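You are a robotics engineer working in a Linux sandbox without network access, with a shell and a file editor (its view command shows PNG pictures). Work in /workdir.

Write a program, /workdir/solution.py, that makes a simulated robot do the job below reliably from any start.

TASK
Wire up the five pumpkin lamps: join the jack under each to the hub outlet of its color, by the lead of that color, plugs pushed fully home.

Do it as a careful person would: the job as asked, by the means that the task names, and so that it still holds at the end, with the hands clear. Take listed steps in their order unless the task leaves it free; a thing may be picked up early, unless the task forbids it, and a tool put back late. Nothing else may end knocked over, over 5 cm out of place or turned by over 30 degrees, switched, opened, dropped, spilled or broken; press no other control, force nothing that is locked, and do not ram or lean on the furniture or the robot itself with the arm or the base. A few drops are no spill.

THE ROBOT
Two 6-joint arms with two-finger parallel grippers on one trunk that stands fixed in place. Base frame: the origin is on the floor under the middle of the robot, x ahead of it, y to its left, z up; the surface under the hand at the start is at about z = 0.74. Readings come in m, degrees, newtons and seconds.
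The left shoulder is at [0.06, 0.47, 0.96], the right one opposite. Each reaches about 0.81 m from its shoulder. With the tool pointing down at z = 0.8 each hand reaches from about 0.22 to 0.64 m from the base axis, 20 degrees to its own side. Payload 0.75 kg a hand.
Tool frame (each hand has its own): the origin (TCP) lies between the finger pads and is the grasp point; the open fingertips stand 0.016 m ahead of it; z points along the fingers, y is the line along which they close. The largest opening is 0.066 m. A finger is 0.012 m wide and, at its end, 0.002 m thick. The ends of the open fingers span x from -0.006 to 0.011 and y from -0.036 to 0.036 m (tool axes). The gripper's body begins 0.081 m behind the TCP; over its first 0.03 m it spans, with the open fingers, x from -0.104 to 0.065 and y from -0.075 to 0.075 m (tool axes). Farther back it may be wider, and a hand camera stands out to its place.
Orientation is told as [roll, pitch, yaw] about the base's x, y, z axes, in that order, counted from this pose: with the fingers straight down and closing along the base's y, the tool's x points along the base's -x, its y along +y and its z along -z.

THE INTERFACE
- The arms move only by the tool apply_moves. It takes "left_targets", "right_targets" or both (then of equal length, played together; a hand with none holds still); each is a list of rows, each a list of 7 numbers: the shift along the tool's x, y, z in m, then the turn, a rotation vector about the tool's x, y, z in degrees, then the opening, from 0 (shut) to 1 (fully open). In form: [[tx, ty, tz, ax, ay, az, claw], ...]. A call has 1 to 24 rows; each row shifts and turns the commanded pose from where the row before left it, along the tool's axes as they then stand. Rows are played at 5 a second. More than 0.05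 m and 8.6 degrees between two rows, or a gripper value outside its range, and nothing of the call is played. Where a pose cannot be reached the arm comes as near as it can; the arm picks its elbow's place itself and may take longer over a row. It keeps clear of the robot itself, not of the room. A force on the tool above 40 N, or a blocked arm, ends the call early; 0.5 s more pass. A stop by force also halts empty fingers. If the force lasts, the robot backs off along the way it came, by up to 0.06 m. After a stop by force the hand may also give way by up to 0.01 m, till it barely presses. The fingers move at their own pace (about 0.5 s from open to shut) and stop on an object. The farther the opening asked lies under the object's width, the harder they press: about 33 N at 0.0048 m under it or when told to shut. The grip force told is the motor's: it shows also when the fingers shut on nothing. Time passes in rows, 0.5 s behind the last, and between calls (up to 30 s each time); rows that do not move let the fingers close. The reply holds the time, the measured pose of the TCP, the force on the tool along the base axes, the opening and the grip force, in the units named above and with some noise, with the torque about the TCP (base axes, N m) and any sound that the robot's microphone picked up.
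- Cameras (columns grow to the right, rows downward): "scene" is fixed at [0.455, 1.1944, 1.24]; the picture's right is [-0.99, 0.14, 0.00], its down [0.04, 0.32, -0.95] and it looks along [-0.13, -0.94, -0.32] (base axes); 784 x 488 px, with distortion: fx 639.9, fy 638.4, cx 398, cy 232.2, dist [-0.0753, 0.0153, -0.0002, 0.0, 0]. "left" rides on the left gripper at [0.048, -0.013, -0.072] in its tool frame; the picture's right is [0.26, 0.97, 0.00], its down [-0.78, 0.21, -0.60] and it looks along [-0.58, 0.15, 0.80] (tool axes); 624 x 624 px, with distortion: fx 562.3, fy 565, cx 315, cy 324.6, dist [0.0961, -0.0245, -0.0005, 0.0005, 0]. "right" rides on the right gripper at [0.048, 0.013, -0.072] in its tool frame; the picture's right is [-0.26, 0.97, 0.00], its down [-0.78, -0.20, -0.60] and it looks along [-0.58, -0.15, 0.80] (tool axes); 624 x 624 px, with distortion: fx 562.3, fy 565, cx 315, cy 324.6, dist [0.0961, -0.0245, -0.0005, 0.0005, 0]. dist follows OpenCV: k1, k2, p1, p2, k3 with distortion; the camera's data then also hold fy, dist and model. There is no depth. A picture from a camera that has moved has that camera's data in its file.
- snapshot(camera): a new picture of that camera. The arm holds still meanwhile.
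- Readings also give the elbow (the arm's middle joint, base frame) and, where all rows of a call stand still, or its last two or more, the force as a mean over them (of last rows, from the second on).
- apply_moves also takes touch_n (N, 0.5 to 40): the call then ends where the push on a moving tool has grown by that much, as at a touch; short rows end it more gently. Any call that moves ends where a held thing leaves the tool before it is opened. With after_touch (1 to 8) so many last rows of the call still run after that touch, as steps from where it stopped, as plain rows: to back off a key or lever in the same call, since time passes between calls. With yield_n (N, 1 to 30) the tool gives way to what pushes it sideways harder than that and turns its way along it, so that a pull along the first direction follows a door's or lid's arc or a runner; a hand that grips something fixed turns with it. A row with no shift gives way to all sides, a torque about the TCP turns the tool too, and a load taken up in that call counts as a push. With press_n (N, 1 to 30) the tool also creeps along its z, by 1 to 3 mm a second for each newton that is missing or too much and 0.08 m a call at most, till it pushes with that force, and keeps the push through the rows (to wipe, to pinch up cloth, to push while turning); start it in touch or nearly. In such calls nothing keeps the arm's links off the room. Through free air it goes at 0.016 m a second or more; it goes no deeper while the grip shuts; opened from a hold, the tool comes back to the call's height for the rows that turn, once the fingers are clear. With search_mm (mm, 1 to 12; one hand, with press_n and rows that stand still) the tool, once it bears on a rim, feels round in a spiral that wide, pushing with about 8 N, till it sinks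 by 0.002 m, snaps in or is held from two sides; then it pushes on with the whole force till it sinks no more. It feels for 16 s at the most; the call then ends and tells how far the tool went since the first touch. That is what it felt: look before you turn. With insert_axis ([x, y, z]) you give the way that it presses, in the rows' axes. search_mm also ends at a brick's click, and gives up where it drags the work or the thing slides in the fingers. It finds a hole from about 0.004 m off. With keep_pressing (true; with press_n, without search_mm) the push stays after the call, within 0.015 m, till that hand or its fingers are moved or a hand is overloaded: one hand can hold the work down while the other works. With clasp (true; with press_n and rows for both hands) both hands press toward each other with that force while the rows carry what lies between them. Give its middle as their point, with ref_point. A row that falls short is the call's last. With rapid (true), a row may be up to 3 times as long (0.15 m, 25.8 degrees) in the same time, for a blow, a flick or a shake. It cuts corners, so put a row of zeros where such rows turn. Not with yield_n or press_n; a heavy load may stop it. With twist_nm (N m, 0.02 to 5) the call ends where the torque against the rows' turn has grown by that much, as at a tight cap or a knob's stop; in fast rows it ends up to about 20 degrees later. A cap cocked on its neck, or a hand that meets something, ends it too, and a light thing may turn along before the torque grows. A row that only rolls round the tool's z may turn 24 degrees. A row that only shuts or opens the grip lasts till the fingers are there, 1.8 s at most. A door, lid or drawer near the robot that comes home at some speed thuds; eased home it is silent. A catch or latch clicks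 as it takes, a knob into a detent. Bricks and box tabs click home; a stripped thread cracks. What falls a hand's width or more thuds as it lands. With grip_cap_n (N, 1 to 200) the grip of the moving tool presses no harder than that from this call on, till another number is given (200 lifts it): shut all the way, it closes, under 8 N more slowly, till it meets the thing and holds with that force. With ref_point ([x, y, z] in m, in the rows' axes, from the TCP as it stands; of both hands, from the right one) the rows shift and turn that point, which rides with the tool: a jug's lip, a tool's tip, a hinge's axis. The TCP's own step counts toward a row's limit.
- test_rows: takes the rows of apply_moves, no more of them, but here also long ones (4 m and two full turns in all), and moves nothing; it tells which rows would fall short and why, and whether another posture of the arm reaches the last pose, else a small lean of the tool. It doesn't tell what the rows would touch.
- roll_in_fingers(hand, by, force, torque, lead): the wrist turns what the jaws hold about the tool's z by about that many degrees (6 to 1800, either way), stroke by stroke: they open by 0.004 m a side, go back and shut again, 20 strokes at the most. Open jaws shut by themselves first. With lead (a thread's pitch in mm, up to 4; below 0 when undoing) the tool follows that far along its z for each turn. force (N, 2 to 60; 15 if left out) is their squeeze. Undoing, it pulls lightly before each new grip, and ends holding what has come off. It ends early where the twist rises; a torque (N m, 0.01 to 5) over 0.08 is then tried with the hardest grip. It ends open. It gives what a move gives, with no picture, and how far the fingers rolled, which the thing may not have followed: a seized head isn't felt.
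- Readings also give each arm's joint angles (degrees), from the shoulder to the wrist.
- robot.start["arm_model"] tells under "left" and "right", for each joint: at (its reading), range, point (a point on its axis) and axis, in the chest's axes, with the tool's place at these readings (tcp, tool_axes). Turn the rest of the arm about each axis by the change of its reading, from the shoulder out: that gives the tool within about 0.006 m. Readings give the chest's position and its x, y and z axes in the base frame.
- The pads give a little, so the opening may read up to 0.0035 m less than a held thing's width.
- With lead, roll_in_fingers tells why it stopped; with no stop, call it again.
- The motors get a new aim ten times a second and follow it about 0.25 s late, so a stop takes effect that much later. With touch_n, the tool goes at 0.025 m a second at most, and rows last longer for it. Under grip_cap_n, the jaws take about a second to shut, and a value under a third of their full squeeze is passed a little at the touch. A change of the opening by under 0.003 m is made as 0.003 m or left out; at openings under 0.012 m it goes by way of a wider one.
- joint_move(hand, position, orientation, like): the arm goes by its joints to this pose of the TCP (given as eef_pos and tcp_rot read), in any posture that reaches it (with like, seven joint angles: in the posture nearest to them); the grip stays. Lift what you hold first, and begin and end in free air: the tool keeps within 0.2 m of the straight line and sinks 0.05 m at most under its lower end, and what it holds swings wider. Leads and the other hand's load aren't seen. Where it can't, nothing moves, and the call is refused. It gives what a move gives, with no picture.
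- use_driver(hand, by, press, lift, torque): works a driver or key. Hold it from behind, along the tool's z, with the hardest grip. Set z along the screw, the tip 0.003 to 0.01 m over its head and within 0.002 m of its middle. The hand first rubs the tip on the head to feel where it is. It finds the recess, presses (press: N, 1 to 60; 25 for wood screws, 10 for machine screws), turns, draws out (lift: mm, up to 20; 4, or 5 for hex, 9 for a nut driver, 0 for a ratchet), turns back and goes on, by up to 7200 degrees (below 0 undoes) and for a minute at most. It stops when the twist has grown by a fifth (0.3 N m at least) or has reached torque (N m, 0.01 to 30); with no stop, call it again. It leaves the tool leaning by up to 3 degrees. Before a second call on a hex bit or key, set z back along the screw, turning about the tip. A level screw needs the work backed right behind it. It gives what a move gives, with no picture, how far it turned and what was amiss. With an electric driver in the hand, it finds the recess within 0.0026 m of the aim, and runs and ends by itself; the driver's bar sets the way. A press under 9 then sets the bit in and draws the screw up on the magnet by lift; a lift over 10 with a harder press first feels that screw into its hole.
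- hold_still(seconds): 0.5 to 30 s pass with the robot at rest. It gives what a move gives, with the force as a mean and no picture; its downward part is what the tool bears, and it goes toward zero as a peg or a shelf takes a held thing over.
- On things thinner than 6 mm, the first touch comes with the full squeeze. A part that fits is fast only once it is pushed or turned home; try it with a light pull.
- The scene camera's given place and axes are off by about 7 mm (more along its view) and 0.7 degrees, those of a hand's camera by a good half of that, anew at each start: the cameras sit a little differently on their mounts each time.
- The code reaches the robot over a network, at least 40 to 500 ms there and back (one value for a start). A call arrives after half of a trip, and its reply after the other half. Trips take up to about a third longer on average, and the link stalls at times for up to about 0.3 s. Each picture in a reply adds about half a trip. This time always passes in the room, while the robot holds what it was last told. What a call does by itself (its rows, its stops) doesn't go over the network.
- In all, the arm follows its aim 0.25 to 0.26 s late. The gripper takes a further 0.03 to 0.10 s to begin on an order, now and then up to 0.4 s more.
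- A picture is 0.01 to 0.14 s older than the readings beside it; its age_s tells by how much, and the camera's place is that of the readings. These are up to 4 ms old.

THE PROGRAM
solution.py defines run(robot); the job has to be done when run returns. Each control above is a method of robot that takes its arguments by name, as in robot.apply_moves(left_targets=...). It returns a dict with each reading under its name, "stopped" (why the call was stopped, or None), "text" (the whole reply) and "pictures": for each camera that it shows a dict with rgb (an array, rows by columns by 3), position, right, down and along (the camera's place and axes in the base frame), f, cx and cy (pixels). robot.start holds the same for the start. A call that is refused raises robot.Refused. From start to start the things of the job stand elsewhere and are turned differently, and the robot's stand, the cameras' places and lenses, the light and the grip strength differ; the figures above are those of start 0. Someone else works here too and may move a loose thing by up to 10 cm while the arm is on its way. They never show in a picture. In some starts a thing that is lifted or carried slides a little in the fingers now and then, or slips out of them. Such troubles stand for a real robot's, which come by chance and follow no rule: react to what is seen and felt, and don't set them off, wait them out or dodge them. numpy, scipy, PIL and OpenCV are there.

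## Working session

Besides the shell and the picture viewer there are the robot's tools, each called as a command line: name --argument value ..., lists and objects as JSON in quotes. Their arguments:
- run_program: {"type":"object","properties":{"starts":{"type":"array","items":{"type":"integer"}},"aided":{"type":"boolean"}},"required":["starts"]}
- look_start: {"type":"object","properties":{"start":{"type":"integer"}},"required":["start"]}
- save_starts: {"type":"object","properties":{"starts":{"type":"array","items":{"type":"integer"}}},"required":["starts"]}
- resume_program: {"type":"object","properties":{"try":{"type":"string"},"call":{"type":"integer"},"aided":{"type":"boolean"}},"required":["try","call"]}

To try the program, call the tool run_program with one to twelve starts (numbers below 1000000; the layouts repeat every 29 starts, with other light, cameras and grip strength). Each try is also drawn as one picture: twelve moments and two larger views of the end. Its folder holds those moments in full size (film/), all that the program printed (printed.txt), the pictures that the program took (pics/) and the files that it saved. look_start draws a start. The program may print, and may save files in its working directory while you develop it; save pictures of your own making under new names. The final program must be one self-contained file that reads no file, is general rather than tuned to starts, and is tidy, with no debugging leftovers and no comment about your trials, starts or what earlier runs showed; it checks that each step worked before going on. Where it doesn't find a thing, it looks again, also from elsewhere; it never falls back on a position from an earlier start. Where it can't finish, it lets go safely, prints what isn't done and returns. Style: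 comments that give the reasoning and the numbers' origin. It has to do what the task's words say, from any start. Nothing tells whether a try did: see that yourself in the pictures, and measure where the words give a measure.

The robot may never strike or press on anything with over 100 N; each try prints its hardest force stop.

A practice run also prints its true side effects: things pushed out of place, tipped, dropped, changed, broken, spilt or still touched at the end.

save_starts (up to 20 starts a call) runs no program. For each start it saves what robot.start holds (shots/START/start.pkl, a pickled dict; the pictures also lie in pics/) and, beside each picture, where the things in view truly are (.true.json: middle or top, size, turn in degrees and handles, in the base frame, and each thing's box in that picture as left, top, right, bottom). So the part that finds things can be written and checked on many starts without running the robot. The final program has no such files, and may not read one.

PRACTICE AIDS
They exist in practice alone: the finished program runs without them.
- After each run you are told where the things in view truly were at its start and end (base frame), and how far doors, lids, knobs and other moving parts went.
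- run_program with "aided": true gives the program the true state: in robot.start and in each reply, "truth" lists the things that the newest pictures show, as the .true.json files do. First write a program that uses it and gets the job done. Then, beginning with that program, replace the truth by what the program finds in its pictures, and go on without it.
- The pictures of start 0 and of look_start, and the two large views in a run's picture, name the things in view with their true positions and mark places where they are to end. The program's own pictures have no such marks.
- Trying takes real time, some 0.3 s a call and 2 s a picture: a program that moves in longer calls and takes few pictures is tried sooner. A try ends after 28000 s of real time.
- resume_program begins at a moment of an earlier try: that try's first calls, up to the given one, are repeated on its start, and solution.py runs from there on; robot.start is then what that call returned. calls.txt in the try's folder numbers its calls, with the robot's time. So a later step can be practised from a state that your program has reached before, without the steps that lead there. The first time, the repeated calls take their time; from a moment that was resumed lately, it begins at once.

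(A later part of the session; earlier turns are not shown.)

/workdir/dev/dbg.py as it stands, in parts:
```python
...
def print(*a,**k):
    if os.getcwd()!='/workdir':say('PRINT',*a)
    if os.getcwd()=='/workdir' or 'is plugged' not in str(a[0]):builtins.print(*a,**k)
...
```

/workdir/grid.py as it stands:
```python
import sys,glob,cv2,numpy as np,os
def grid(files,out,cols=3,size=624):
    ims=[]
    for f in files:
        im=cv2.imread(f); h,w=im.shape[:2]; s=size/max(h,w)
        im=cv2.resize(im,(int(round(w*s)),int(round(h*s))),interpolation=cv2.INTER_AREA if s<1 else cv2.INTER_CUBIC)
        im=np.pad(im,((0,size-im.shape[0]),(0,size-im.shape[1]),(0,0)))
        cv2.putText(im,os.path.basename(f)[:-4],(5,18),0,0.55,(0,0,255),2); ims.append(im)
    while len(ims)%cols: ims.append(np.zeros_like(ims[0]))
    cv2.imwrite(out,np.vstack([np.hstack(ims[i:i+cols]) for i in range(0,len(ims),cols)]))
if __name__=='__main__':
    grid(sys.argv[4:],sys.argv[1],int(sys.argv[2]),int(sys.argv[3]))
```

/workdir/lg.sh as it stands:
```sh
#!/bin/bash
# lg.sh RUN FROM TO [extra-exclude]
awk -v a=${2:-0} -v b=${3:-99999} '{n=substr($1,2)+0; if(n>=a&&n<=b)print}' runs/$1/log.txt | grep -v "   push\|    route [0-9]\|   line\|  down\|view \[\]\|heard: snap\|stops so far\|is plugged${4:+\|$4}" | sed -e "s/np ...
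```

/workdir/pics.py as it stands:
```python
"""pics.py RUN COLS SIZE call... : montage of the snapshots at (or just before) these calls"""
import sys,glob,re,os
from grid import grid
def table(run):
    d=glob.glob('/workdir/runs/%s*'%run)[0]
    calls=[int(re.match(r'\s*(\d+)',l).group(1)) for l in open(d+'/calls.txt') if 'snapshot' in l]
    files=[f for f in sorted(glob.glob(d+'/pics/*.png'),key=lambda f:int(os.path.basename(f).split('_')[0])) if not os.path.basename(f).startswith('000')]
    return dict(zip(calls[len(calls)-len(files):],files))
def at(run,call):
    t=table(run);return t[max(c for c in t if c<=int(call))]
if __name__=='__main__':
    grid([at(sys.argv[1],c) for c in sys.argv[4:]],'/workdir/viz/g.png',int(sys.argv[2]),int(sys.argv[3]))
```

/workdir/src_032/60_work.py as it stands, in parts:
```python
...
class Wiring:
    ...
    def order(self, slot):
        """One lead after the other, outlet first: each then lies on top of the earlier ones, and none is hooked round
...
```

run_program --starts '[42,43,44,45,46,47,48,49,50,51,52,53]'

```text
start 42: the program ran to its end; ended at 1023 s after 671 calls; force stops 0; side effects: none; picture: runs/032_start42/film.png
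truly, at the start (base frame, m): orange lead middle [0.401, -0.323, 0.743]; orange lead plug middle [0.386, -0.467, 0.746], turned -179.0 degrees; orange lead plug middle [0.427, -0.465, 0.746], turned -176.0 degrees; green lead middle [0.305, 0.144, 0.743]; green lead plug middle [0.27, 0.005, 0.746], turned -5.0 degrees; green lead plug middle [0.311, -0.002, 0.746], turned -4.0 degrees; white lead middle [0.337, -0.332, 0.742]; white lead plug middle [0.251, -0.217, 0.746], turned 50.0 degrees; white lead plug middle [0.288, -0.198, 0.746], turned 22.0 degrees; purple lead middle [0.372, -0.174, 0.743]; purple lead plug middle [0.433, -0.305, 0.746], turned 25.0 degrees; purple lead plug middle [0.466, -0.283, 0.746], turned -152.0 degrees; yellow lead middle [0.334, 0.2, 0.743]; yellow lead plug middle [0.262, 0.324, 0.746], turned -164.0 degrees; yellow lead plug middle [0.302, 0.342, 0.746], turned -159.0 degrees; battery hub switch middle [0.523, -0.196, 0.802], slid to 0.012 (shut 0.0, open 0.012)
truly, at the end (base frame, m): orange lead middle [0.417, 0.044, 0.769]; orange lead plug middle [0.537, 0.16, 0.824], turned -90.0 degrees; green lead middle [0.403, -0.014, 0.771]; green lead plug middle [0.536, 0.03, 0.824], turned 92.0 degrees; white lead middle [0.376, -0.134, 0.764]; purple lead middle [0.38, -0.19, 0.763]; yellow lead middle [0.432, -0.204, 0.782]; yellow lead plug middle [0.537, -0.36, 0.824], turned -90.0 degrees
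truly, parts that move: battery hub switch slides from 0 (shut) to 12 (open) mm: 12 at the start, 12 to 12 on the way, 12 at the end
All five lamps are wired up.

start 43: the program ran to its end; ended at 1357 s after 849 calls; force stops 0; side effects: none; picture: runs/032_start43/film.png
truly, at the start (base frame, m): orange lead middle [0.332, -0.205, 0.742]; orange lead plug middle [0.325, -0.349, 0.746], turned -177.0 degrees; orange lead plug middle [0.367, -0.345, 0.746], turned -178.0 degrees; green lead middle [0.499, 0.353, 0.742]; green lead plug middle [0.442, 0.224, 0.746], turned -16.0 degrees; green lead plug middle [0.481, 0.209, 0.746], turned 157.0 degrees; white lead middle [0.411, -0.304, 0.742]; white lead plug middle [0.369, -0.166, 0.746], turned 8.0 degrees; white lead plug middle [0.411, -0.16, 0.746], turned -177.0 degrees; purple lead middle [0.466, -0.039, 0.742]; purple lead plug middle [0.485, -0.147, 0.746], turned 145.0 degrees; purple lead plug middle [0.521, -0.169, 0.746], turned 146.0 degrees; yellow lead middle [0.359, 0.362, 0.742]; yellow lead plug middle [0.28, 0.483, 0.746], turned -159.0 degrees; yellow lead plug middle [0.318, 0.501, 0.746], turned -159.0 degrees; battery hub switch middle [0.523, -0.046, 0.802], slid to 0.012 (shut 0.0, open 0.012)
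truly, at the end (base frame, m): orange lead middle [0.458, 0.167, 0.788]; orange lead plug middle [0.476, 0.099, 0.771], turned -104.0 degrees; orange lead plug middle [0.536, 0.309, 0.824], turned -83.0 degrees; green lead middle [0.378, 0.184, 0.761]; green lead plug middle [0.476, 0.146, 0.769], turned 99.0 degrees; green lead plug middle [0.536, 0.18, 0.824], turned 132.0 degrees; white lead middle [0.452, 0.084, 0.783]; white lead plug middle [0.536, 0.051, 0.823], turned -53.0 degrees; white lead plug middle [0.476, -0.045, 0.77], turned 82.0 degrees; purple lead middle [0.452, 0.032, 0.769]; purple lead plug middle [0.537, -0.08, 0.824], turned -90.0 degrees; purple lead plug middle [0.476, 0.05, 0.769], turned -108.0 degrees; yellow lead middle [0.398, -0.128, 0.776]; yellow lead plug middle [0.476, 0.002, 0.771], turned -103.0 degrees; yellow lead plug middle [0.537, -0.21, 0.824], turned 91.0 degrees; battery hub switch middle [0.523, -0.046, 0.802], slid to 0.012 (shut 0.0, open 0.012)
truly, parts that move: battery hub switch slides from 0 (shut) to 12 (open) mm: 12 at the start, 12 to 12 on the way, 12 at the end
Setback: the plug didn't go into the orange outlet.
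The plug in the white outlet has come loose.
The plug in the yellow outlet has come loose.
The plug in the orange outlet has come loose.
All five lamps are wired up.

start 44: the program ran to its end; ended at 1066 s after 709 calls; force stops 0; side effects: none; picture: runs/032_start44/film.png
truly, at the start (base frame, m): orange lead middle [0.29, -0.227, 0.742]; orange lead plug middle [0.286, -0.372, 0.746], turned -176.0 degrees; orange lead plug middle [0.328, -0.367, 0.746], turned -177.0 degrees; green lead middle [0.374, 0.395, 0.743]; green lead plug middle [0.386, 0.247, 0.746], turned 28.0 degrees; green lead plug middle [0.423, 0.265, 0.746], turned -157.0 degrees; white lead middle [0.41, -0.353, 0.742]; white lead plug middle [0.37, -0.214, 0.746], turned 29.0 degrees; white lead plug middle [0.412, -0.208, 0.746], turned -178.0 degrees; purple lead middle [0.386, 0.108, 0.743]; purple lead plug middle [0.328, -0.032, 0.746], turned 165.0 degrees; purple lead plug middle [0.373, -0.028, 0.746], turned 160.0 degrees; yellow lead middle [0.364, 0.259, 0.743]; yellow lead plug middle [0.275, 0.373, 0.746], turned -154.0 degrees; yellow lead plug middle [0.312, 0.394, 0.746], turned -152.0 degrees; battery hub switch middle [0.523, -0.096, 0.802], slid to 0.012 (shut 0.0, open 0.012)
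truly, at the end (base frame, m): orange lead middle [0.4, 0.175, 0.767]; orange lead plug middle [0.536, 0.26, 0.823], turned 166.0 degrees; orange lead plug middle [0.476, 0.048, 0.77], turned -90.0 degrees; green lead middle [0.414, 0.19, 0.767]; green lead plug middle [0.536, 0.131, 0.824], turned -88.0 degrees; green lead plug middle [0.476, 0.096, 0.77], turned -81.0 degrees; white lead middle [0.407, -0.067, 0.767]; white lead plug middle [0.536, 0.0, 0.823], turned 84.0 degrees; white lead plug middle [0.477, -0.096, 0.77], turned 89.0 degrees; purple lead middle [0.409, -0.106, 0.762]; purple lead plug middle [0.537, -0.13, 0.824], turned -95.0 degrees; purple lead plug middle [0.476, 0.0, 0.77], turned -98.0 degrees; yellow lead middle [0.421, -0.151, 0.776]; yellow lead plug middle [0.476, -0.048, 0.77], turned -90.0 degrees; yellow lead plug middle [0.537, -0.26, 0.824], turned -90.0 degrees; battery hub switch middle [0.523, -0.096, 0.802], slid to 0.012 (shut 0.0, open 0.012)
truly, parts that move: battery hub switch slides from 0 (shut) to 12 (open) mm: 12 at the start, 12 to 12 on the way, 12 at the end
All five lamps are wired up.

start 45: the program ran to its end; ended at 961 s after 713 calls; force stops 0; side effects: none; picture: runs/032_start45/film.png
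truly, at the start (base frame, m): orange lead middle [0.315, -0.266, 0.743]; orange lead plug middle [0.221, -0.372, 0.746], turned -27.0 degrees; orange lead plug middle [0.253, -0.399, 0.746], turned -33.0 degrees; green lead middle [0.339, 0.247, 0.742]; green lead plug middle [0.335, 0.103, 0.746], turned 19.0 degrees; green lead plug middle [0.376, 0.108, 0.746], turned -179.0 degrees; white lead middle [0.378, -0.525, 0.742]; white lead plug middle [0.405, -0.382, 0.746], turned 2.0 degrees; white lead plug middle [0.445, -0.396, 0.746], turned 156.0 degrees; purple lead middle [0.336, -0.149, 0.743]; purple lead plug middle [0.354, -0.296, 0.746], turned -168.0 degrees; purple lead plug middle [0.394, -0.277, 0.746], turned -14.0 degrees; yellow lead middle [0.24, 0.138, 0.742]; yellow lead plug middle [0.215, 0.28, 0.746], turned 178.0 degrees; yellow lead plug middle [0.257, 0.281, 0.746], turned 177.0 degrees; battery hub switch middle [0.473, -0.196, 0.802], slid to 0.012 (shut 0.0, open 0.012)
truly, at the end (base frame, m): orange lead middle [0.357, 0.048, 0.792]; orange lead plug middle [0.426, -0.052, 0.77], turned -85.0 degrees; orange lead plug middle [0.486, 0.16, 0.824], turned 90.0 degrees; green lead middle [0.331, 0.022, 0.763]; green lead plug middle [0.486, 0.03, 0.824], turned -91.0 degrees; green lead plug middle [0.426, -0.003, 0.77], turned 106.0 degrees; white lead middle [0.354, -0.092, 0.765]; white lead plug middle [0.486, -0.1, 0.824], turned 106.0 degrees; white lead plug middle [0.427, -0.196, 0.77], turned 89.0 degrees; purple lead middle [0.356, -0.124, 0.778]; purple lead plug middle [0.487, -0.23, 0.824], turned 95.0 degrees; purple lead plug middle [0.426, -0.1, 0.77], turned 90.0 degrees; yellow lead middle [0.352, -0.264,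 0.779]; yellow lead plug middle [0.426, -0.148, 0.77], turned 90.0 degrees; yellow lead plug middle [0.487, -0.36, 0.824], turned 91.0 degrees; battery hub switch middle [0.473, -0.196, 0.802], slid to 0.012 (shut 0.0, open 0.012)
truly, parts that move: battery hub switch slides from 0 (shut) to 12 (open) mm: 12 at the start, 12 to 12 on the way, 12 at the end
Setback: the plug didn't go into the yellow outlet.
All five lamps are wired up.

start 46: the program ran to its end; ended at 1217 s after 805 calls; force stops 0; side effects: none; picture: runs/032_start46/film.png
truly, at the start (base frame, m): orange lead middle [0.325, -0.239, 0.742]; orange lead plug middle [0.272, -0.362, 0.746], turned 142.0 degrees; orange lead plug middle [0.306, -0.386, 0.746], turned 144.0 degrees; green lead middle [0.528, 0.444, 0.742]; green lead plug middle [0.427, 0.34, 0.746], turned -24.0 degrees; green lead plug middle [0.461, 0.316, 0.746], turned 139.0 degrees; white lead middle [0.373, -0.308, 0.742]; white lead plug middle [0.364, -0.161, 0.746], turned 14.0 degrees; white lead plug middle [0.405, -0.172, 0.746], turned 163.0 degrees; purple lead middle [0.415, 0.066, 0.742]; purple lead plug middle [0.39, -0.077, 0.746], turned 176.0 degrees; purple lead plug middle [0.432, -0.077, 0.746], turned 175.0 degrees; yellow lead middle [0.331, 0.298, 0.742]; yellow lead plug middle [0.265, 0.427, 0.746], turned -165.0 degrees; yellow lead plug middle [0.304, 0.44, 0.746], turned -166.0 degrees; battery hub switch middle [0.523, -0.046, 0.802], slid to 0.012 (shut 0.0, open 0.012)
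truly, at the end (base frame, m): orange lead middle [0.406, 0.23, 0.779]; orange lead plug middle [0.476, 0.098, 0.77], turned -90.0 degrees; orange lead plug middle [0.537, 0.31, 0.824], turned -94.0 degrees; green lead middle [0.384, 0.205, 0.765]; green lead plug middle [0.476, 0.146, 0.77], turned 103.0 degrees; green lead plug middle [0.537, 0.18, 0.824], turned 93.0 degrees; white lead middle [0.376, 0.021, 0.765]; white lead plug middle [0.536, 0.05, 0.824], turned -83.0 degrees; white lead plug middle [0.477, -0.046, 0.77], turned 88.0 degrees; purple lead middle [0.38, -0.046, 0.762]; purple lead plug middle [0.536, -0.08, 0.823], turned -120.0 degrees; purple lead plug middle [0.476, 0.05, 0.77], turned 107.0 degrees; yellow lead middle [0.406, -0.123, 0.774]; yellow lead plug middle [0.476, 0.002, 0.77], turned -85.0 degrees; yellow lead plug middle [0.536, -0.21, 0.823], turned -88.0 degrees; battery hub switch middle [0.523, -0.046, 0.802], slid to 0.012 (shut 0.0, open 0.012)
truly, parts that move: battery hub switch slides from 0 (shut) to 12 (open) mm: 12 at the start, 12 to 12 on the way, 12 at the end
Setback: the plug didn't go into the white jack.
All five lamps are wired up.

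start 47: the program ran to its end; ended at 989 s after 715 calls; force stops 0; side effects: none; picture: runs/032_start47/film.png
truly, at the start (base frame, m): orange lead middle [0.319, -0.381, 0.742]; orange lead plug middle [0.283, -0.521, 0.746], turned 172.0 degrees; orange lead plug middle [0.325, -0.525, 0.746], turned 170.0 degrees; green lead middle [0.357, 0.322, 0.742]; green lead plug middle [0.382, 0.179, 0.746], turned 32.0 degrees; green lead plug middle [0.422, 0.192, 0.746], turned -168.0 degrees; white lead middle [0.48, -0.482, 0.742]; white lead plug middle [0.465, -0.338, 0.746], turned 19.0 degrees; white lead plug middle [0.507, -0.339, 0.746], turned 172.0 degrees; purple lead middle [0.387, -0.113, 0.742]; purple lead plug middle [0.425, -0.253, 0.746], turned -160.0 degrees; purple lead plug middle [0.464, -0.236, 0.746], turned -160.0 degrees; yellow lead middle [0.245, 0.244, 0.742]; yellow lead plug middle [0.251, 0.388, 0.746], turned 165.0 degrees; yellow lead plug middle [0.293, 0.38, 0.746], turned 164.0 degrees; battery hub switch middle [0.523, -0.146, 0.802], slid to 0.012 (shut 0.0, open 0.012)
truly, at the end (base frame, m): orange lead middle [0.4, 0.121, 0.773]; orange lead plug middle [0.476, -0.002, 0.77], turned -90.0 degrees; orange lead plug middle [0.536, 0.21, 0.823], turned -86.0 degrees; green lead middle [0.387, 0.105, 0.768]; green lead plug middle [0.536, 0.08, 0.824], turned 123.0 degrees; green lead plug middle [0.476, 0.046, 0.77], turned 77.0 degrees; white lead middle [0.391, -0.051, 0.768]; white lead plug middle [0.477, -0.146, 0.77], turned 88.0 degrees; white lead plug middle [0.536, -0.05, 0.824], turned 84.0 degrees; purple lead middle [0.379, -0.144, 0.766]; purple lead plug middle [0.536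, -0.18, 0.824], turned -111.0 degrees; purple lead plug middle [0.476, -0.05, 0.77], turned 97.0 degrees; yellow lead middle [0.397, -0.218, 0.779]; yellow lead plug middle [0.537, -0.31, 0.824], turned 91.0 degrees
truly, parts that move: battery hub switch slides from 0 (shut) to 12 (open) mm: 12 at the start, 12 to 12 on the way, 12 at the end
All five lamps are wired up.

start 48: the program ran to its end; ended at 1215 s after 802 calls; force stops 0; side effects: none; picture: runs/032_start48/film.png
truly, at the start (base frame, m): orange lead middle [0.345, -0.233, 0.742]; orange lead plug middle [0.265, -0.353, 0.746], turned 152.0 degrees; orange lead plug middle [0.303, -0.371, 0.746], turned 151.0 degrees; green lead middle [0.465, 0.278, 0.743]; green lead plug middle [0.438, 0.154, 0.746], turned -31.0 degrees; green lead plug middle [0.476, 0.131, 0.746], turned 144.0 degrees; white lead middle [0.494, -0.331, 0.742]; white lead plug middle [0.446, -0.194, 0.746], turned 32.0 degrees; white lead plug middle [0.487, -0.186, 0.746], turned -174.0 degrees; purple lead middle [0.432, 0.177, 0.742]; purple lead plug middle [0.396, 0.037, 0.746], turned 174.0 degrees; purple lead plug middle [0.438, 0.032, 0.746], turned 169.0 degrees; yellow lead middle [0.254, 0.339, 0.742]; yellow lead plug middle [0.291, 0.48, 0.746], turned 36.0 degrees; yellow lead plug middle [0.329, 0.463, 0.746], turned -19.0 degrees; battery hub switch middle [0.523, -0.046, 0.802], slid to 0.012 (shut 0.0, open 0.012)
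truly, at the end (base frame, m): orange lead middle [0.401, 0.229, 0.779]; orange lead plug middle [0.476, 0.098, 0.77], turned -90.0 degrees; orange lead plug middle [0.537, 0.31, 0.824], turned 89.0 degrees; green lead middle [0.382, 0.181, 0.767]; green lead plug middle [0.477, 0.146, 0.77], turned 91.0 degrees; green lead plug middle [0.536, 0.18, 0.824], turned 100.0 degrees; white lead middle [0.404, 0.052, 0.765]; white lead plug middle [0.477, -0.046, 0.77], turned 87.0 degrees; white lead plug middle [0.537, 0.05, 0.824], turned 2.0 degrees; purple lead middle [0.393, -0.047, 0.763]; purple lead plug middle [0.476, 0.05, 0.77], turned -94.0 degrees; purple lead plug middle [0.537, -0.08, 0.824], turned -94.0 degrees; yellow lead middle [0.401, -0.123, 0.779]; yellow lead plug middle [0.476, 0.002, 0.77], turned -90.0 degrees; yellow lead plug middle [0.537, -0.21, 0.824], turned 90.0 degrees; battery hub switch middle [0.523, -0.046, 0.802], slid to 0.012 (shut 0.0, open 0.012)
truly, parts that move: battery hub switch slides from 0 (shut) to 12 (open) mm: 12 at the start, 12 to 12 on the way, 12 at the end
Setback: the plug didn't go into the white jack.
All five lamps are wired up.

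start 49: the program ran to its end; ended at 1102 s after 724 calls; force stops 0; side effects: none; picture: runs/032_start49/film.png
truly, at the start (base frame, m): orange lead middle [0.216, -0.252, 0.727]; orange lead plug middle [0.243, -0.393, 0.746], turned -156.0 degrees; orange lead plug middle [0.281, -0.375, 0.746], turned -155.0 degrees; green lead middle [0.391, 0.397, 0.742]; green lead plug middle [0.431, 0.258, 0.746], turned 30.0 degrees; green lead plug middle [0.469, 0.275, 0.746], turned -162.0 degrees; white lead middle [0.479, -0.343, 0.742]; white lead plug middle [0.443, -0.203, 0.746], turned 28.0 degrees; white lead plug middle [0.485, -0.199, 0.746], turned -179.0 degrees; purple lead middle [0.441, 0.179, 0.742]; purple lead plug middle [0.441, 0.069, 0.746], turned 138.0 degrees; purple lead plug middle [0.473, 0.042, 0.746], turned 139.0 degrees; yellow lead middle [0.228, 0.38, 0.737]; yellow lead plug middle [0.257, 0.522, 0.746], turned -22.0 degrees; yellow lead plug middle [0.296, 0.506, 0.746], turned -22.0 degrees; battery hub switch middle [0.523, -0.046, 0.802], slid to 0.012 (shut 0.0, open 0.012)
truly, at the end (base frame, m): orange lead middle [0.42, 0.217, 0.776]; orange lead plug middle [0.537, 0.31, 0.824], turned 90.0 degrees; orange lead plug middle [0.476, 0.098, 0.77], turned -90.0 degrees; green lead middle [0.392, 0.209, 0.762]; green lead plug middle [0.536, 0.18, 0.824], turned 95.0 degrees; green lead plug middle [0.476, 0.146, 0.77], turned -168.0 degrees; white lead middle [0.392, 0.048, 0.764]; white lead plug middle [0.476, -0.046, 0.77], turned 65.0 degrees; white lead plug middle [0.536, 0.05, 0.823], turned 86.0 degrees; purple lead middle [0.405, -0.069, 0.764]; purple lead plug middle [0.536,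 -0.08, 0.824], turned -89.0 degrees; purple lead plug middle [0.477, 0.05, 0.77], turned 90.0 degrees; yellow lead middle [0.401, -0.125, 0.78]; yellow lead plug middle [0.477, 0.002, 0.77], turned -89.0 degrees; yellow lead plug middle [0.536, -0.21, 0.823], turned 91.0 degrees; battery hub switch middle [0.523, -0.046, 0.802], slid to 0.012 (shut 0.0, open 0.012)
truly, parts that move: battery hub switch slides from 0 (shut) to 12 (open) mm: 12 at the start, 12 to 12 on the way, 12 at the end
All five lamps are wired up.

start 50: the program ran to its end; ended at 1305 s after 961 calls; force stops 0; side effects: none; picture: runs/032_start50/film.png
truly, at the start (base frame, m): orange lead middle [0.313, -0.396, 0.742]; orange lead plug middle [0.302, -0.541, 0.746], turned -178.0 degrees; orange lead plug middle [0.344, -0.538, 0.746], turned -180.0 degrees; green lead middle [0.479, 0.243, 0.742]; green lead plug middle [0.392, 0.128, 0.746], turned -16.0 degrees; green lead plug middle [0.428, 0.108, 0.746], turned 146.0 degrees; white lead middle [0.421, -0.401, 0.742]; white lead plug middle [0.364, -0.268, 0.746], turned 36.0 degrees; white lead plug middle [0.405, -0.257, 0.746], turned -170.0 degrees; purple lead middle [0.345, 0.015, 0.744]; purple lead plug middle [0.416, -0.111, 0.746], turned -142.0 degrees; purple lead plug middle [0.448, -0.085, 0.746], turned -142.0 degrees; yellow lead middle [0.254, 0.109, 0.743]; yellow lead plug middle [0.246, 0.253, 0.746], turned -2.0 degrees; yellow lead plug middle [0.288, 0.25, 0.746], turned -2.0 degrees; battery hub switch middle [0.523, -0.146, 0.802], slid to 0.012 (shut 0.0, open 0.012)
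truly, at the end (base frame, m): orange lead middle [0.398, 0.123, 0.766]; orange lead plug middle [0.536, 0.21, 0.824], turned 104.0 degrees; green lead middle [0.463, 0.046, 0.763]; green lead plug middle [0.536, 0.08, 0.824], turned -89.0 degrees; green lead plug middle [0.477, 0.046, 0.77], turned -93.0 degrees; white lead middle [0.412, -0.169, 0.788]; white lead plug middle [0.476, -0.146, 0.77], turned -89.0 degrees; purple lead middle [0.414, -0.159, 0.773]; yellow lead middle [0.414, -0.209, 0.802]; yellow lead plug middle [0.476, -0.098, 0.77], turned -91.0 degrees; yellow lead plug middle [0.537, -0.31, 0.824], turned 88.0 degrees
truly, parts that move: battery hub switch slides from 0 (shut) to 12 (open) mm: 12 at the start, 12 to 12 on the way, 12 at the end
Setback: the plug didn't go into the green jack.
The plug in the green outlet has come loose.
Setback: the plug didn't go into the green outlet.
Setback: the plug didn't go into the green outlet.
The plug in the white outlet has come loose.
All five lamps are wired up.

start 51: the program ran to its end; ended at 990 s after 713 calls; force stops 0; side effects: none; picture: runs/032_start51/film.png
truly, at the start (base frame, m): orange lead middle [0.325, -0.229, 0.742]; orange lead plug middle [0.279, -0.367, 0.746], turned 161.0 degrees; orange lead plug middle [0.32, -0.372, 0.746], turned 174.0 degrees; green lead middle [0.524, 0.432, 0.742]; green lead plug middle [0.429, 0.323, 0.746], turned -20.0 degrees; green lead plug middle [0.465, 0.3, 0.746], turned 142.0 degrees; white lead middle [0.385, -0.284, 0.743]; white lead plug middle [0.332, -0.153, 0.746], turned -26.0 degrees; white lead plug middle [0.38, -0.134, 0.746], turned -175.0 degrees; purple lead middle [0.276, 0.151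, 0.744]; purple lead plug middle [0.35, 0.029, 0.746], turned -136.0 degrees; purple lead plug middle [0.385, 0.054, 0.746], turned -146.0 degrees; yellow lead middle [0.262, 0.262, 0.743]; yellow lead plug middle [0.258, 0.406, 0.746], turned 175.0 degrees; yellow lead plug middle [0.3, 0.402, 0.746], turned 175.0 degrees; battery hub switch middle [0.523, -0.046, 0.802], slid to 0.012 (shut 0.0, open 0.012)
truly, at the end (base frame, m): orange lead middle [0.402, 0.227, 0.776]; orange lead plug middle [0.476, 0.097, 0.77], turned -88.0 degrees; orange lead plug middle [0.537, 0.31, 0.824], turned 90.0 degrees; green lead middle [0.39, 0.215, 0.765]; green lead plug middle [0.477, 0.146, 0.77], turned 92.0 degrees; green lead plug middle [0.536, 0.18, 0.824], turned 99.0 degrees; white lead middle [0.404, -0.054, 0.781]; white lead plug middle [0.536, 0.049, 0.824], turned 86.0 degrees; white lead plug middle [0.477, -0.046, 0.77], turned -89.0 degrees; purple lead middle [0.424, -0.064, 0.772]; purple lead plug middle [0.476, 0.05, 0.77], turned -66.0 degrees; purple lead plug middle [0.536, -0.08, 0.824], turned 97.0 degrees; yellow lead middle [0.414, -0.121, 0.789]; yellow lead plug middle [0.536, -0.21, 0.823], turned -90.0 degrees; yellow lead plug middle [0.477, 0.002, 0.77], turned -90.0 degrees; battery hub switch middle [0.523, -0.046, 0.802], slid to 0.012 (shut 0.0, open 0.012)
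truly, parts that move: battery hub switch slides from 0 (shut) to 12 (open) mm: 12 at the start, 12 to 12 on the way, 12 at the end
The plug in the purple outlet has come loose.
All five lamps are wired up.

start 52: the program ran to its end; ended at 1003 s after 737 calls; force stops 0; side effects: none; picture: runs/032_start52/film.png
truly, at the start (base frame, m): orange lead middle [0.294, -0.305, 0.742]; orange lead plug middle [0.273, -0.446, 0.746], turned 174.0 degrees; orange lead plug middle [0.314, -0.449, 0.746], turned 173.0 degrees; green lead middle [0.407, 0.385, 0.742]; green lead plug middle [0.393, 0.241, 0.746], turned 16.0 degrees; green lead plug middle [0.435, 0.243, 0.746], turned 176.0 degrees; white lead middle [0.352, -0.367, 0.742]; white lead plug middle [0.342, -0.22, 0.746], turned 2.0 degrees; white lead plug middle [0.382, -0.233, 0.746], turned 158.0 degrees; purple lead middle [0.378, 0.095, 0.743]; purple lead plug middle [0.34, -0.045, 0.746], turned -3.0 degrees; purple lead plug middle [0.387, -0.05, 0.746], turned 4.0 degrees; yellow lead middle [0.327, 0.174, 0.742]; yellow lead plug middle [0.256, 0.301, 0.746], turned -163.0 degrees; yellow lead plug middle [0.296, 0.314, 0.746], turned -167.0 degrees; battery hub switch middle [0.523, -0.096, 0.802], slid to 0.012 (shut 0.0, open 0.012)
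truly, at the end (base frame, m): orange lead middle [0.419, 0.18, 0.777]; orange lead plug middle [0.476, 0.048, 0.77], turned -89.0 degrees; orange lead plug middle [0.537, 0.26, 0.824], turned -92.0 degrees; green lead middle [0.401, 0.066, 0.763]; green lead plug middle [0.536, 0.13, 0.824], turned 134.0 degrees; green lead plug middle [0.477, 0.096, 0.77], turned 90.0 degrees; white lead middle [0.376, -0.026, 0.766]; white lead plug middle [0.536, 0.0, 0.824], turned 31.0 degrees; white lead plug middle [0.476, -0.096, 0.77], turned -86.0 degrees; purple lead middle [0.381, -0.097, 0.761]; purple lead plug middle [0.536, -0.13, 0.824], turned -92.0 degrees; purple lead plug middle [0.476, 0.0, 0.77], turned 94.0 degrees; yellow lead middle [0.418, -0.167, 0.772]; yellow lead plug middle [0.476, -0.048, 0.77], turned -88.0 degrees; yellow lead plug middle [0.537, -0.26, 0.824], turned -90.0 degrees; battery hub switch middle [0.523, -0.096, 0.802], slid to 0.012 (shut 0.0, open 0.012)
truly, parts that move: battery hub switch slides from 0 (shut) to 12 (open) mm: 12 at the start, 12 to 12 on the way, 12 at the end
All five lamps are wired up.

start 53: the program ran to its end; ended at 956 s after 679 calls; force stops 0; side effects: none; picture: runs/032_start53/film.png
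truly, at the start (base frame, m): orange lead middle [0.285, -0.246, 0.742]; orange lead plug middle [0.327, -0.385, 0.746], turned -175.0 degrees; green lead middle [0.494, 0.373, 0.742]; green lead plug middle [0.409, 0.256, 0.746], turned -15.0 degrees; green lead plug middle [0.446, 0.237, 0.746], turned 147.0 degrees; white lead middle [0.474, -0.385, 0.742]; white lead plug middle [0.377, -0.278, 0.746], turned 56.0 degrees; white lead plug middle [0.412, -0.254, 0.746], turned -151.0 degrees; purple lead middle [0.46, -0.084, 0.742]; purple lead plug middle [0.478, -0.214, 0.746], turned 171.0 degrees; purple lead plug middle [0.52, -0.219, 0.746], turned 171.0 degrees; yellow lead middle [0.371, 0.365, 0.742]; yellow lead plug middle [0.384, 0.509, 0.746], turned 163.0 degrees; yellow lead plug middle [0.425, 0.5, 0.746], turned 162.0 degrees; battery hub switch middle [0.523, -0.096, 0.802], slid to 0.012 (shut 0.0, open 0.012)
truly, at the end (base frame, m): orange lead middle [0.397, 0.176, 0.769]; orange lead plug middle [0.536, 0.26, 0.824], turned -94.0 degrees; orange lead plug middle [0.476, 0.048, 0.77], turned -91.0 degrees; green lead middle [0.383, 0.152, 0.764]; green lead plug middle [0.476, 0.096, 0.77], turned 107.0 degrees; green lead plug middle [0.536, 0.13, 0.823], turned 100.0 degrees; white lead middle [0.389, -0.007, 0.764]; white lead plug middle [0.476, -0.096, 0.77], turned 82.0 degrees; purple lead middle [0.437, -0.035, 0.767]; purple lead plug middle [0.476, 0.0, 0.77], turned -161.0 degrees; yellow lead middle [0.398, -0.174, 0.768]; yellow lead plug middle [0.537, -0.26, 0.824], turned -43.0 degrees; yellow lead plug middle [0.476, -0.048, 0.77], turned -87.0 degrees
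truly, parts that move: battery hub switch slides from 0 (shut) to 12 (open) mm: 12 at the start, 12 to 12 on the way, 12 at the end
All five lamps are wired up.
```

```bash
cd /workdir && ./lg.sh 032_start43 480 9999 'view\|mark\|width\|rings' | cut -c1-125; echo; ./lg.sh 032_start51 600 9999 'view\|mark\|width\|rings' | grep -B4 -A4 loose | cut -c1-125
```

```text
[483]   bears [-2.6  2.7 14.2]
[488]   held [ 3.3 -0.3 -3. ] [0.  6.3 0.2] bite 4.0 score 0.80 w 0.0115
[493]   held [ 4.3 -0.1 -5.4] [0.  9.7 0.4] bite 3.0 score 0.87 w 0.0115
[517]    end [ 7.8 -1.3  1.5] True [-20.    1.5   2.7]
[524] == slot 9 orange jack (o(360.8,-22.8,746.0,-138,-0|1.00), 'left', ([-0.8,  0. ,  0.6]), 'lean 8', True)
[529]   seen o(360.2,-20.1,748.0,-138,0|0.99) was o(360.8,-22.8,746.0,-138,-0|1.00) orange
[539]   held [ 0.9 -0.1  0.3] [-0.  -0.5  0.3] bite 5.1 score 0.94 w 0.0108
[544]   held [ 0.  -0.2  0.4] [0.  0.1 0.2] bite 5.4 score 0.94 w 0.0108
[564]    end [ 8.1 -0.4 -0.1] True [-21.4   4.5   2. ]
[570] == slot 1 yellow outlet (y(275.6,497.4,746.0,115,-0|0.69), 'left', ([-0.8,  0. ,  0.6]), 'lean 8', True)
[574]   seen y(278.1,495.2,747.3,115,-0|1.00) was y(275.6,497.4,746.0,115,-0|0.69) yellow
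[580]   held [-2.1 -0.4 -0.1] [-0.   0.8 -0.2] bite 5.1 score 0.93 w 0.0112
[585]   held [-1.  -0.  -0.4] [-0.  -0.5  0.2] bite 4.5 score 0.94 w 0.0112
[611]    end [ 8.  -0.8 -0.5] True [-25.6  13.6  -0.6]
[624] == slot 5 yellow jack (y(376.2,446.0,746.0,80,-0|0.98), 'left', ([-0.8,  0. ,  0.6]), 'lean 0', False)
[629]   seen y(376.9,443.4,746.9,81,-1|0.99) was y(376.2,446.0,746.0,80,-0|0.98) yellow
[633]   spot y(351.7,-120.0,746.0,-40,0|1.00) 0.8198055163172545
[645] == slot 5 yellow jack (y(349.4,-128.1,746.0,-82,-0|0.95), 'right', ([-0.8,  0. ,  0.6]), 'lean 0', True)
[649]   seen y(348.8,-125.8,746.5,-82,-1|0.93) was y(349.4,-128.1,746.0,-82,-0|0.95) yellow
[656]   held [ 0.2  0.2 -0.7] [-0.  -0.1  0.1] bite 4.3 score 0.95 w 0.0112
[660]   held [-0.   0.  -0.5] [ 0.  -0.6 -0.5] bite 4.4 score 0.94 w 0.0112
[684]    end [ 9.9  0.5 -0.1] True [-21.7  -4.2   1. ]
[690]   inspect 0 gap 1.5 score 0.91 31 [ 0.1  0.3 -0.2] [-2.4 -0.2] False
[693]   inspect 0 gap 1.7 score 0.89 31 [ 0.1  0.3 -0.2] [-1.   0.2] False
[693] PRINT The plug in the white outlet has come loose.
[718]   !! ['stopped in row 1 (right hand): the arm was blocked; ']
[723]   inspect 0 gap 0.2 score 0.88 31 [ 0.2  0.2 -0.2] [0.9 0.4] False
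[726]   inspect 1 gap 3.4 score 1.00 30 [-0.   0.1 -0.2] [2.6 1.5] False
[729]   inspect 1 gap 3.0 score 0.99 29 [-0.2 -0.1  0.1] [1.9 2.5] False
[729] PRINT The plug in the yellow outlet has come loose.
[755]   !! ['stopped in row 1 (left hand): the arm was blocked; ']
[760]   inspect 1 gap 0.7 score 0.95 32 [-1.1  0.7  0.5] [-1.7  2.4] False
[763]   inspect 2 gap 0.5 score 0.82 31 [-1.2  0.1  0.5] [-0.1  0.5] False
[766]   inspect 3 gap 2.5 score 0.76 27 [-1.2  0.6  0.6] [-3.1  0.3] False
[769]   inspect 3 gap 3.4 score 0.75 24 [-1.  -0.6  0.9] [-4.2 -0.9] False
[769] PRINT The plug in the orange outlet has come loose.
[797]   !! ['stopped in row 1 (left hand): the arm was blocked; ']
[802]   inspect 3 gap 2.6 score 0.69 18 [-1.   0.4  0.8] [-4.5  1.6] False
[805]   inspect 3 gap 3.3 score 0.88 21 [-0.9 -0.7  0.7] [-3.9 -0.9] False
[808]   inspect 3 gap 8.5 score 0.72 22 [-0.9  0.7 -0.1] [-0.6  0.4] False
[818]   inspect 3 gap -0.5 score 0.81 20 [-1.1  0.3 -0. ] [-1.9  0.9] False
[821]   inspect 3 gap -0.3 score 0.74 17 [-2.1 -1.5  2.4] [-3.1 -2.5] False
[824]   inspect 3 gap -0.3 score 0.79 18 [-0.1 -0.4 -0.7] [ 0.  -1.6] False
[827]   inspect 4 gap 0.6 score 0.87 32 [-0.8  0.3 -0.1] [-1.8  0.9] False
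[831]   inspect 5 gap 0.2 score 0.95 31 [-0.2 -0.2  0.5] [-0.1  0.3] False
[834]   inspect 6 gap 0.1 score 0.98 31 [-0.3  0.1  0.6] [ 0.1 -0. ] False
[837]   inspect 7 gap 1.6 score 0.95 32 [-0.6 -0.8  0.4] [-0.7  1.4] False
[841]   inspect 7 gap 0.6 score 0.93 32 [-0.8  1.5  0.3] [-2.3  2.5] False
[844]   inspect 8 gap 0.5 score 0.97 31 [ 0.4 -0.5 -0.5] [-0.3 -0. ] False
[847]   inspect 9 gap 0.8 score 0.97 31 [ 0.1  1.1 -1. ] [ 1.7 -0.9] False
[849] PRINT All five lamps are wired up.

[654]   inspect 1 gap 0.3 score 0.76 24 [ 0.5 -0.4 -0.3] [-0.1  0. ] False
[657]   inspect 1 gap 0.2 score 0.95 31 [ 0.  -0.4  0.1] [-0.1  0.1] False
[660]   inspect 2 gap 3.0 score 0.99 31 [ 0.3 -0.2  0. ] [-0.3  0.2] False
[663]   inspect 2 gap 2.9 score 0.99 31 [ 0.3 -0.5 -0. ] [-0.3  0.3] False
[663] PRINT The plug in the purple outlet has come loose.
[682]    end [10.2 -0.3  1.3] False [-31.9  22.    4.6]
[688]   inspect 2 gap 0.1 score 0.99 31 [ 0.1 -0.   0.3] [ 0.5 -0.9] False
[691]   inspect 3 gap 0.4 score 0.98 31 [-0.1  0.2  0.1] [2.1 0.2] False
[694]   inspect 4 gap 0.3 score 0.99 32 [ 0.2  0.2 -0.3] [0.  0.4] False
```

```bash
cd /workdir && ./lg.sh 032_start50 0 9999 | grep '==' | cut -c1-100 | head -12; ./lg.sh 032_start50 520 9999 'view\|mark\|width\|rings' | cut -c1-125 | grep -v "inspect . gap -\?0\.[0-9] score 0.[89]"
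```

```text
[107] == slot 2 purple outlet (p(454.6,-96.0,746.0,-51,0|1.00), 'right', ([-0.8,  0. ,  0.6]), 'lean
[154] == slot 6 purple jack (p(421.0,-120.9,746.0,-53,0|1.00), 'right', ([-0.8,  0. ,  0.6]), 'lean 
[197] == slot 4 green outlet (g(420.6,96.9,746.0,-119,-0|0.96), 'left', ([-0.8,  0. ,  0.6]), 'lean 
[241] == slot 8 green jack (g(446.4,48.4,746.1,15,0|0.87), 'left', ([-0.8,  0. ,  0.6]), 'lean 0', T
[356] == slot 4 green outlet (g(444.3,172.2,746.0,35,-1|0.91), 'left', ([-0.8,  0. ,  0.6]), 'lean 0
[380] == slot 4 green outlet (g(427.7,204.9,746.0,78,-0|0.76), 'left', ([-0.8,  0. ,  0.6]), 'lean 0
[406] == slot 0 white outlet (w(399.1,-245.8,746.0,104,0|0.93), 'right', ([-0.8,  0. ,  0.6]), 'lean
[459] == slot 7 white jack (w(292.6,-249.4,746.0,125,-0|0.86), 'right', ([-0.8,  0. ,  0.6]), 'lean 
[505] == slot 4 green outlet (g(354.2,165.9,746.0,-25,-0|0.53), 'left', ([-0.8,  0. ,  0.6]), 'lean 
[559] == slot 8 green jack (g(396.7,205.0,746.0,121,-0|1.00), 'left', ([-1. ,  0. ,  0.3]), 'lean 0'
[577] == slot 8 green jack (g(401.9,242.5,746.1,110,0|1.00), 'left', ([-0.8,  0. ,  0.6]), 'lean 0',
[624] == slot 1 yellow outlet (y(220.5,224.1,746.1,109,0|0.88), 'left', ([-0.8,  0. ,  0.6]), 'lean 
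[520]   held [-0.4  0.1  0.3] [-0.  -2.2  1. ] bite 4.7 score 0.88 w 0.0107
[546]    end [10.6 -0.1  1.1] True [-26.5  15.7   2.4]
[559] == slot 8 green jack (g(396.7,205.0,746.0,121,-0|1.00), 'left', ([-1. ,  0. ,  0.3]), 'lean 0', False)
[564]   seen g(398.1,204.5,746.5,121,-0|1.00) was g(396.7,205.0,746.0,121,-0|1.00) green
[568]   spot g(408.7,240.0,746.0,80,0|1.00) 0.3389642744951654
[577] == slot 8 green jack (g(401.9,242.5,746.1,110,0|1.00), 'left', ([-0.8,  0. ,  0.6]), 'lean 0', True)
[581]   seen g(403.7,240.9,746.6,111,-0|0.97) was g(401.9,242.5,746.1,110,0|1.00) green
[588]   held [ 0.9 -0.   1.4] [-0.  -1.5  0.1] bite 6.0 score 0.90 w 0.0107
[592]   held [0.2 0.  1.7] [-0.  -1.   0.6] bite 6.4 score 0.94 w 0.0107
[618]    end [10.8 -0.1  1.3] True [-25.9  13.5   1.4]
[624] == slot 1 yellow outlet (y(220.5,224.1,746.1,109,0|0.88), 'left', ([-0.8,  0. ,  0.6]), 'lean 15', True)
[628]   seen y(223.5,221.8,745.7,109,-1|0.97) was y(220.5,224.1,746.1,109,0|0.88) yellow
[637]   held [ 2.3 -0.  -2. ] [ 0.  -2.3 -0.1] bite 2.3 score 0.90 w 0.0110
[642]   held [ 1.6  0.1 -1.8] [-0.  -0.6  0.9] bite 3.0 score 0.95 w 0.0110
[669]   !! ['stopped in row 1 (left hand): the arm was blocked; ']
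[672]   held [ 1.2 -0.  -0.4] [-0.  -4.6  0.5] bite 3.3 score 0.95 w 0.0110
[700]   !! ['stopped in row 1 (left hand): the arm was blocked; ']
[703]   held [ 1.1 -0.1  0.6] [-0.  -8.   0.4] bite 3.2 score 0.95 w 0.0110
[727]    end [ 8.9  0.1 -0.2] True [-24.9  18.3   3.9]
[733] == slot 5 yellow jack (y(280.6,203.9,746.0,100,-0|0.96), 'right', ([-0.8,  0. ,  0.6]), 'lean -8', True)
[738]   seen y(280.9,203.1,747.2,100,-0|1.00) was y(280.6,203.9,746.0,100,-0|0.96) yellow
[746]   held [-1.   0.2  1.2] [ 0.  -1.  -0.2] bite 6.0 score 0.92 w 0.0110
[751]   held [-1.7  0.4  1.5] [-0.  -1.3  0.4] bite 6.1 score 0.92 w 0.0110
[772]    end [9.3 0.5 0. ] True [-25.7  -4.6   6.6]
[778] == slot 3 orange outlet (o(342.7,-551.7,746.0,-86,-0|0.95), 'right', ([-0.8,  0. ,  0.6]), 'lean 0', True)
[782]   seen o(342.8,-551.0,745.7,-86,-0|1.00) was o(342.7,-551.7,746.0,-86,-0|0.95) orange
[789]   held [-2.2 -0.   0.8] [ 0.  -0.7 -0.7] bite 5.6 score 0.98 w 0.0110
[794]   held [-2.8  0.   1.1] [ 0.  -0.3 -0.9] bite 6.0 score 0.93 w 0.0110
[821]    end [6.4 0.6 1.6] True [-26.3 -10.1  -1.4]
[835] == slot 9 orange jack (o(301.0,-429.8,746.0,-89,-0|1.00), 'right', ([-0.8,  0. ,  0.6]), 'lean 0', False)
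[839]   seen o(301.2,-428.8,745.7,-89,-0|0.98) was o(301.0,-429.8,746.0,-89,-0|1.00) orange
[844]   spot o(368.7,120.0,746.0,40,0|1.00) 0.8687123833153997
[848]   bears [ -4.5 -12.7  12.1]
[855] == slot 9 orange jack (o(366.8,128.1,746.0,75,-0|0.96), 'left', ([-0.8,  0. ,  0.6]), 'lean 0', True)
[859]   seen o(367.7,125.8,746.2,76,-0|1.00) was o(366.8,128.1,746.0,75,-0|0.96) orange
[866]   held [-1.1 -0.1  1.9] [0.  0.4 1. ] bite 7.0 score 0.87 w 0.0110
[870]   held [0.1 0.2 1.6] [-0.  -0.5  0.9] bite 6.4 score 0.91 w 0.0110
[890]    end [9.3 0.3 0.4] True [-23.1   9.6   3.5]
[896]   inspect 0 gap 2.0 score 0.77 23 [ 0.1  0.1 -0.4] [-1.7 -0.3] False
[900]   inspect 0 gap 3.2 score 0.96 29 [0.4 0.1 0.1] [-3.4 -2.2] False
[900] PRINT The plug in the white outlet has come loose.
[925]    end [15.6  1.6  1.5] False [-26.1  -2.    1.1]
[959]   inspect 9 gap 0.4 score 1.00 31 [-0.6 -0.8  0.5] [-0.2  0.6] False
[961] PRINT All five lamps are wired up.
```

```bash
cd /workdir && cat > dev/g2.py <<'E'
import glob,re,sys,numpy as np
rows=[]
num=lambda s:[float(x) for x in re.findall(r'-?\d+\.?\d*(?:e[-+]?\d+)?',s)]
for f in sorted(sum((glob.glob('/workdir/runs/%s_*/log.txt'%r) for r in sys.argv[1:]),[])):
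    ends={};gaps={};slot=None;hist=[];order=[];k=None;insp=False
    for l in open(f):
        w=l.split()
        if len(w)<2:continue
        if w[1]=='==':slot=int(w[3]);hand='left' if 'left' in l else 'right';insp=False
        if w[1]=='line':hist=[];k=None
        if w[1]=='push' and not insp:hist.append(num(l)[1:])
        if 'heard: snap' in l and not insp:k=len(hist)
        if 'is plugged' in l:ends[slot]=(hist,k,hand,num(l)[0]);order.append(slot);gaps.pop(slot,None)
        if w[1]=='inspect':
            v=num(l);insp=True;s=int(v[1])
            if s in ends and v[3]>0.72 and v[4]>22 and len(gaps.setdefault(s,[]))<2 and (not gaps[s] or v[0]-gaps[s][-1][1]<6):gaps[s].append((v[2],v[0]))
    for s,g in gaps.items():
        h,k,hand,c=ends[s]
        if g:rows.append((np.mean([x[0] for x in g]),f.split('/')[3][4:],s,hand,order.index(s),c,' '.join('%s%.1f/%.0f'%('*'*(i==k),x[0],x[3]) for i,x in enumerate(h) if i>=k-2),h[-1][4:7]))
rows.sort(reverse=True)
for r in rows[:12]+rows[40:48]:print('%.1f %s slot %d %s order %d call %d  %s %s'%r)
a=np.array([r[0] for r in rows]);print(len(a),np.percentile(a,[5,25,50,75,90,95]))
E
python3 dev/g2.py 032
```

```text
3.2 start43 slot 1 left order 8 call 614  6.8/17 7.0/17 *7.6/20 8.0/21 [-25.6, 13.6, -0.6]
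3.0 start51 slot 2 left order 2 call 237  4.1/13 4.2/15 *8.7/14 8.8/16 9.0/19 [-23.6, 12.3, 2.5]
3.0 start43 slot 3 left order 6 call 520  6.1/14 6.8/14 *7.5/14 7.8/17 [-20.0, 1.5, 2.7]
2.6 start50 slot 0 right order 3 call 456  8.1/26 8.2/27 *8.6/30 [-34.4, -10.9, 1.2]
1.6 start43 slot 0 right order 4 call 384  4.6/15 4.7/14 *7.8/9 8.7/12 8.8/14 8.9/17 [-21.0, -12.4, 5.7]
1.1 start43 slot 7 right order 5 call 433  4.5/11 4.7/8 *7.4/8 8.1/8 8.2/11 8.2/12 8.3/15 8.3/16 8.4/20 [-26.4, -12.7, 0.8]
0.9 start47 slot 1 left order 6 call 482  3.0/12 3.7/17 *6.0/8 7.6/11 7.6/16 7.8/18 [-23.5, 18.5, 6.4]
0.9 start45 slot 4 left order 0 call 151  3.8/12 6.3/11 *7.6/11 7.7/13 7.8/16 7.9/16 8.0/19 [-22.1, 11.7, 1.4]
0.8 start43 slot 9 left order 7 call 567  4.3/14 4.4/18 *8.1/14 8.1/18 [-21.4, 4.5, 2.0]
0.7 start53 slot 1 left order 8 call 567  3.1/12 3.5/13 *7.0/8 8.1/14 8.1/13 8.1/16 8.1/18 [-22.7, 11.7, 1.7]
0.7 start52 slot 8 left order 1 call 187  3.0/11 3.1/14 *7.0/9 7.3/9 7.3/14 7.4/19 [-24.0, 12.1, 3.2]
0.7 start52 slot 1 left order 6 call 507  4.3/16 4.4/16 *8.3/12 8.5/14 8.7/19 [-23.5, 15.9, 2.7]
0.4 start51 slot 8 left order 1 call 191  3.4/14 4.4/15 *7.3/9 8.1/11 8.2/16 8.5/15 8.6/18 [-23.4, 7.1, 3.5]
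0.4 start51 slot 3 right order 8 call 577  5.0/16 5.0/17 *10.5/17 [-21.2, -8.8, -2.7]
0.4 start50 slot 9 left order 10 call 893  4.9/14 7.7/9 *9.0/9 9.1/12 9.3/15 9.3/18 [-23.1, 9.6, 3.5]
0.4 start50 slot 4 left order 2 call 549  5.5/22 5.6/22 *10.4/16 10.6/22 [-26.5, 15.7, 2.4]
0.4 start49 slot 6 right order 3 call 326  5.1/15 5.3/16 *8.9/13 9.0/14 9.1/15 9.2/19 [-24.8, -11.8, 3.4]
0.4 start49 slot 5 right order 9 call 691  4.3/14 5.0/16 *7.7/10 8.8/13 8.9/14 9.0/14 9.1/17 [-20.9, -3.5, -0.1]
0.4 start48 slot 8 left order 1 call 230  3.7/12 4.1/15 *8.0/11 8.1/12 8.1/16 8.2/20 [-24.8, 9.5, 1.4]
0.4 start48 slot 1 left order 8 call 698  4.4/21 4.9/21 *10.5/19 11.0/21 [-25.5, 11.7, 2.0]
120 [0.   0.2  0.3  0.5  0.7  0.91]
```

```bash
cd /workdir && ./lg.sh 032_start50 230 405 'view\|mark' | cut -c1-135;  ./lg.sh 032_start43 808 818 | cut -c1-135; python3 pics.py 032_start50 3 400 240 247 256 335 345 355
```

```text
[235]    end [8.5 0.1 0.3] True [-21.8  11.7   2.3]
[241] == slot 8 green jack (g(446.4,48.4,746.1,15,0|0.87), 'left', ([-0.8,  0. ,  0.6]), 'lean 0', True)
[245]   seen g(445.5,47.1,746.6,15,-0|0.96) was g(446.4,48.4,746.1,15,0|0.87) green
[249]   width 0.011
[252]   held [-0.6 -0.3  2.4] [ 0.  -0.7 -0. ] bite 7.2 score 0.81 w 0.0110
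[256]   held [ 1.5 -0.1  1.9] [ 0.  -3.8 -0.4] bite 5.8 score 0.80 w 0.0110
[256]   rings [-0.1 -0.1 -0.3] 49 lean 0 [ 50.6  40.6  78.2 -38.   43.6  72.7]
[292]    end [ 6.  -0.4  1. ] False [-35.3  12.3  -0.2]
[296]   held [1.5 0.3 3. ] [-0.  -8.1  0.5] bite 5.5 score 0.79 w 0.0110
[296]   rings [-0.  -0.2 -0.1] 5 lean -7 [ 48.   42.   75.  -33.7  45.2  68.9]
[325]    end [6.2 0.1 0.2] False [-35.3  13.9   1.9]
[327]   !! ['heard: pop']
[329]   held [0.8 0.2 3.9] [-0.  -9.9  0.5] bite 6.0 score 0.85 w 0.0110
[329] PRINT Setback: the plug didn't go into the green jack.
[330]   spot g(408.7,200.0,746.0,60,0|1.00) 0.37947913177646453
[339]   inspect 2 gap 0.5 score 0.92 31 [-0.3  0.3 -0. ] [0.1 0. ] False
[342]   inspect 4 gap 3.4 score 0.28 32 [ 0.1  0.2 -0.4] [ 2.6 -1.4] True
[342] PRINT The plug in the green outlet has come loose.
[346]   inspect 6 gap 0.0 score 0.90 31 [ 0.2 -0.6 -0.2] [0.3 0.1] False
[349]   inspect 8 gap 3.2 score 0.20 32 [0.2 0.  0.4] [0.5 0.7] True
[356] == slot 4 green outlet (g(444.3,172.2,746.0,35,-1|0.91), 'left', ([-0.8,  0. ,  0.6]), 'lean 0', True)
[360]   seen g(444.5,171.2,746.3,36,1|0.87) was g(444.3,172.2,746.0,35,-1|0.91) green
[363]   width 0.012
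[366]   held [-5.2 -0.6 -1.2] [ 0.1 20.2  0.3] bite 7.1 score 0.73 w 0.0115
[366] PRINT Setback: the plug didn't go into the green outlet.
[367]   spot g(408.7,160.0,746.0,40,0|1.00) -0.028677795420869567
[380] == slot 4 green outlet (g(427.7,204.9,746.0,78,-0|0.76), 'left', ([-0.8,  0. ,  0.6]), 'lean 0', True)
[384]   seen g(429.0,204.6,745.1,78,-16|0.68) was g(427.7,204.9,746.0,78,-0|0.76) green
[387]   seen g(429.2,206.2,742.4,78,-19|0.69) was g(429.0,204.6,745.1,78,-16|0.68) green
[391]   width 0.011
[394]   held [-3.6  0.1  2.8] [ -0.2 -18.1   1.1] bite 3.7 score 0.82 w 0.0110
[394] PRINT Setback: the plug didn't go into the green outlet.
[395]   spot g(388.7,200.0,746.0,60,0|1.00) 0.10482282521496195
[808]   inspect 3 gap 8.5 score 0.72 22 [-0.9  0.7 -0.1] [-0.6  0.4] False
[813]   width 0.013
[815] mark t=1298 [0, 1, 2, 4, 5, 6, 7, 8, 9]
[818]   inspect 3 gap -0.5 score 0.81 20 [-1.1  0.3 -0. ] [-1.9  0.9] False
```

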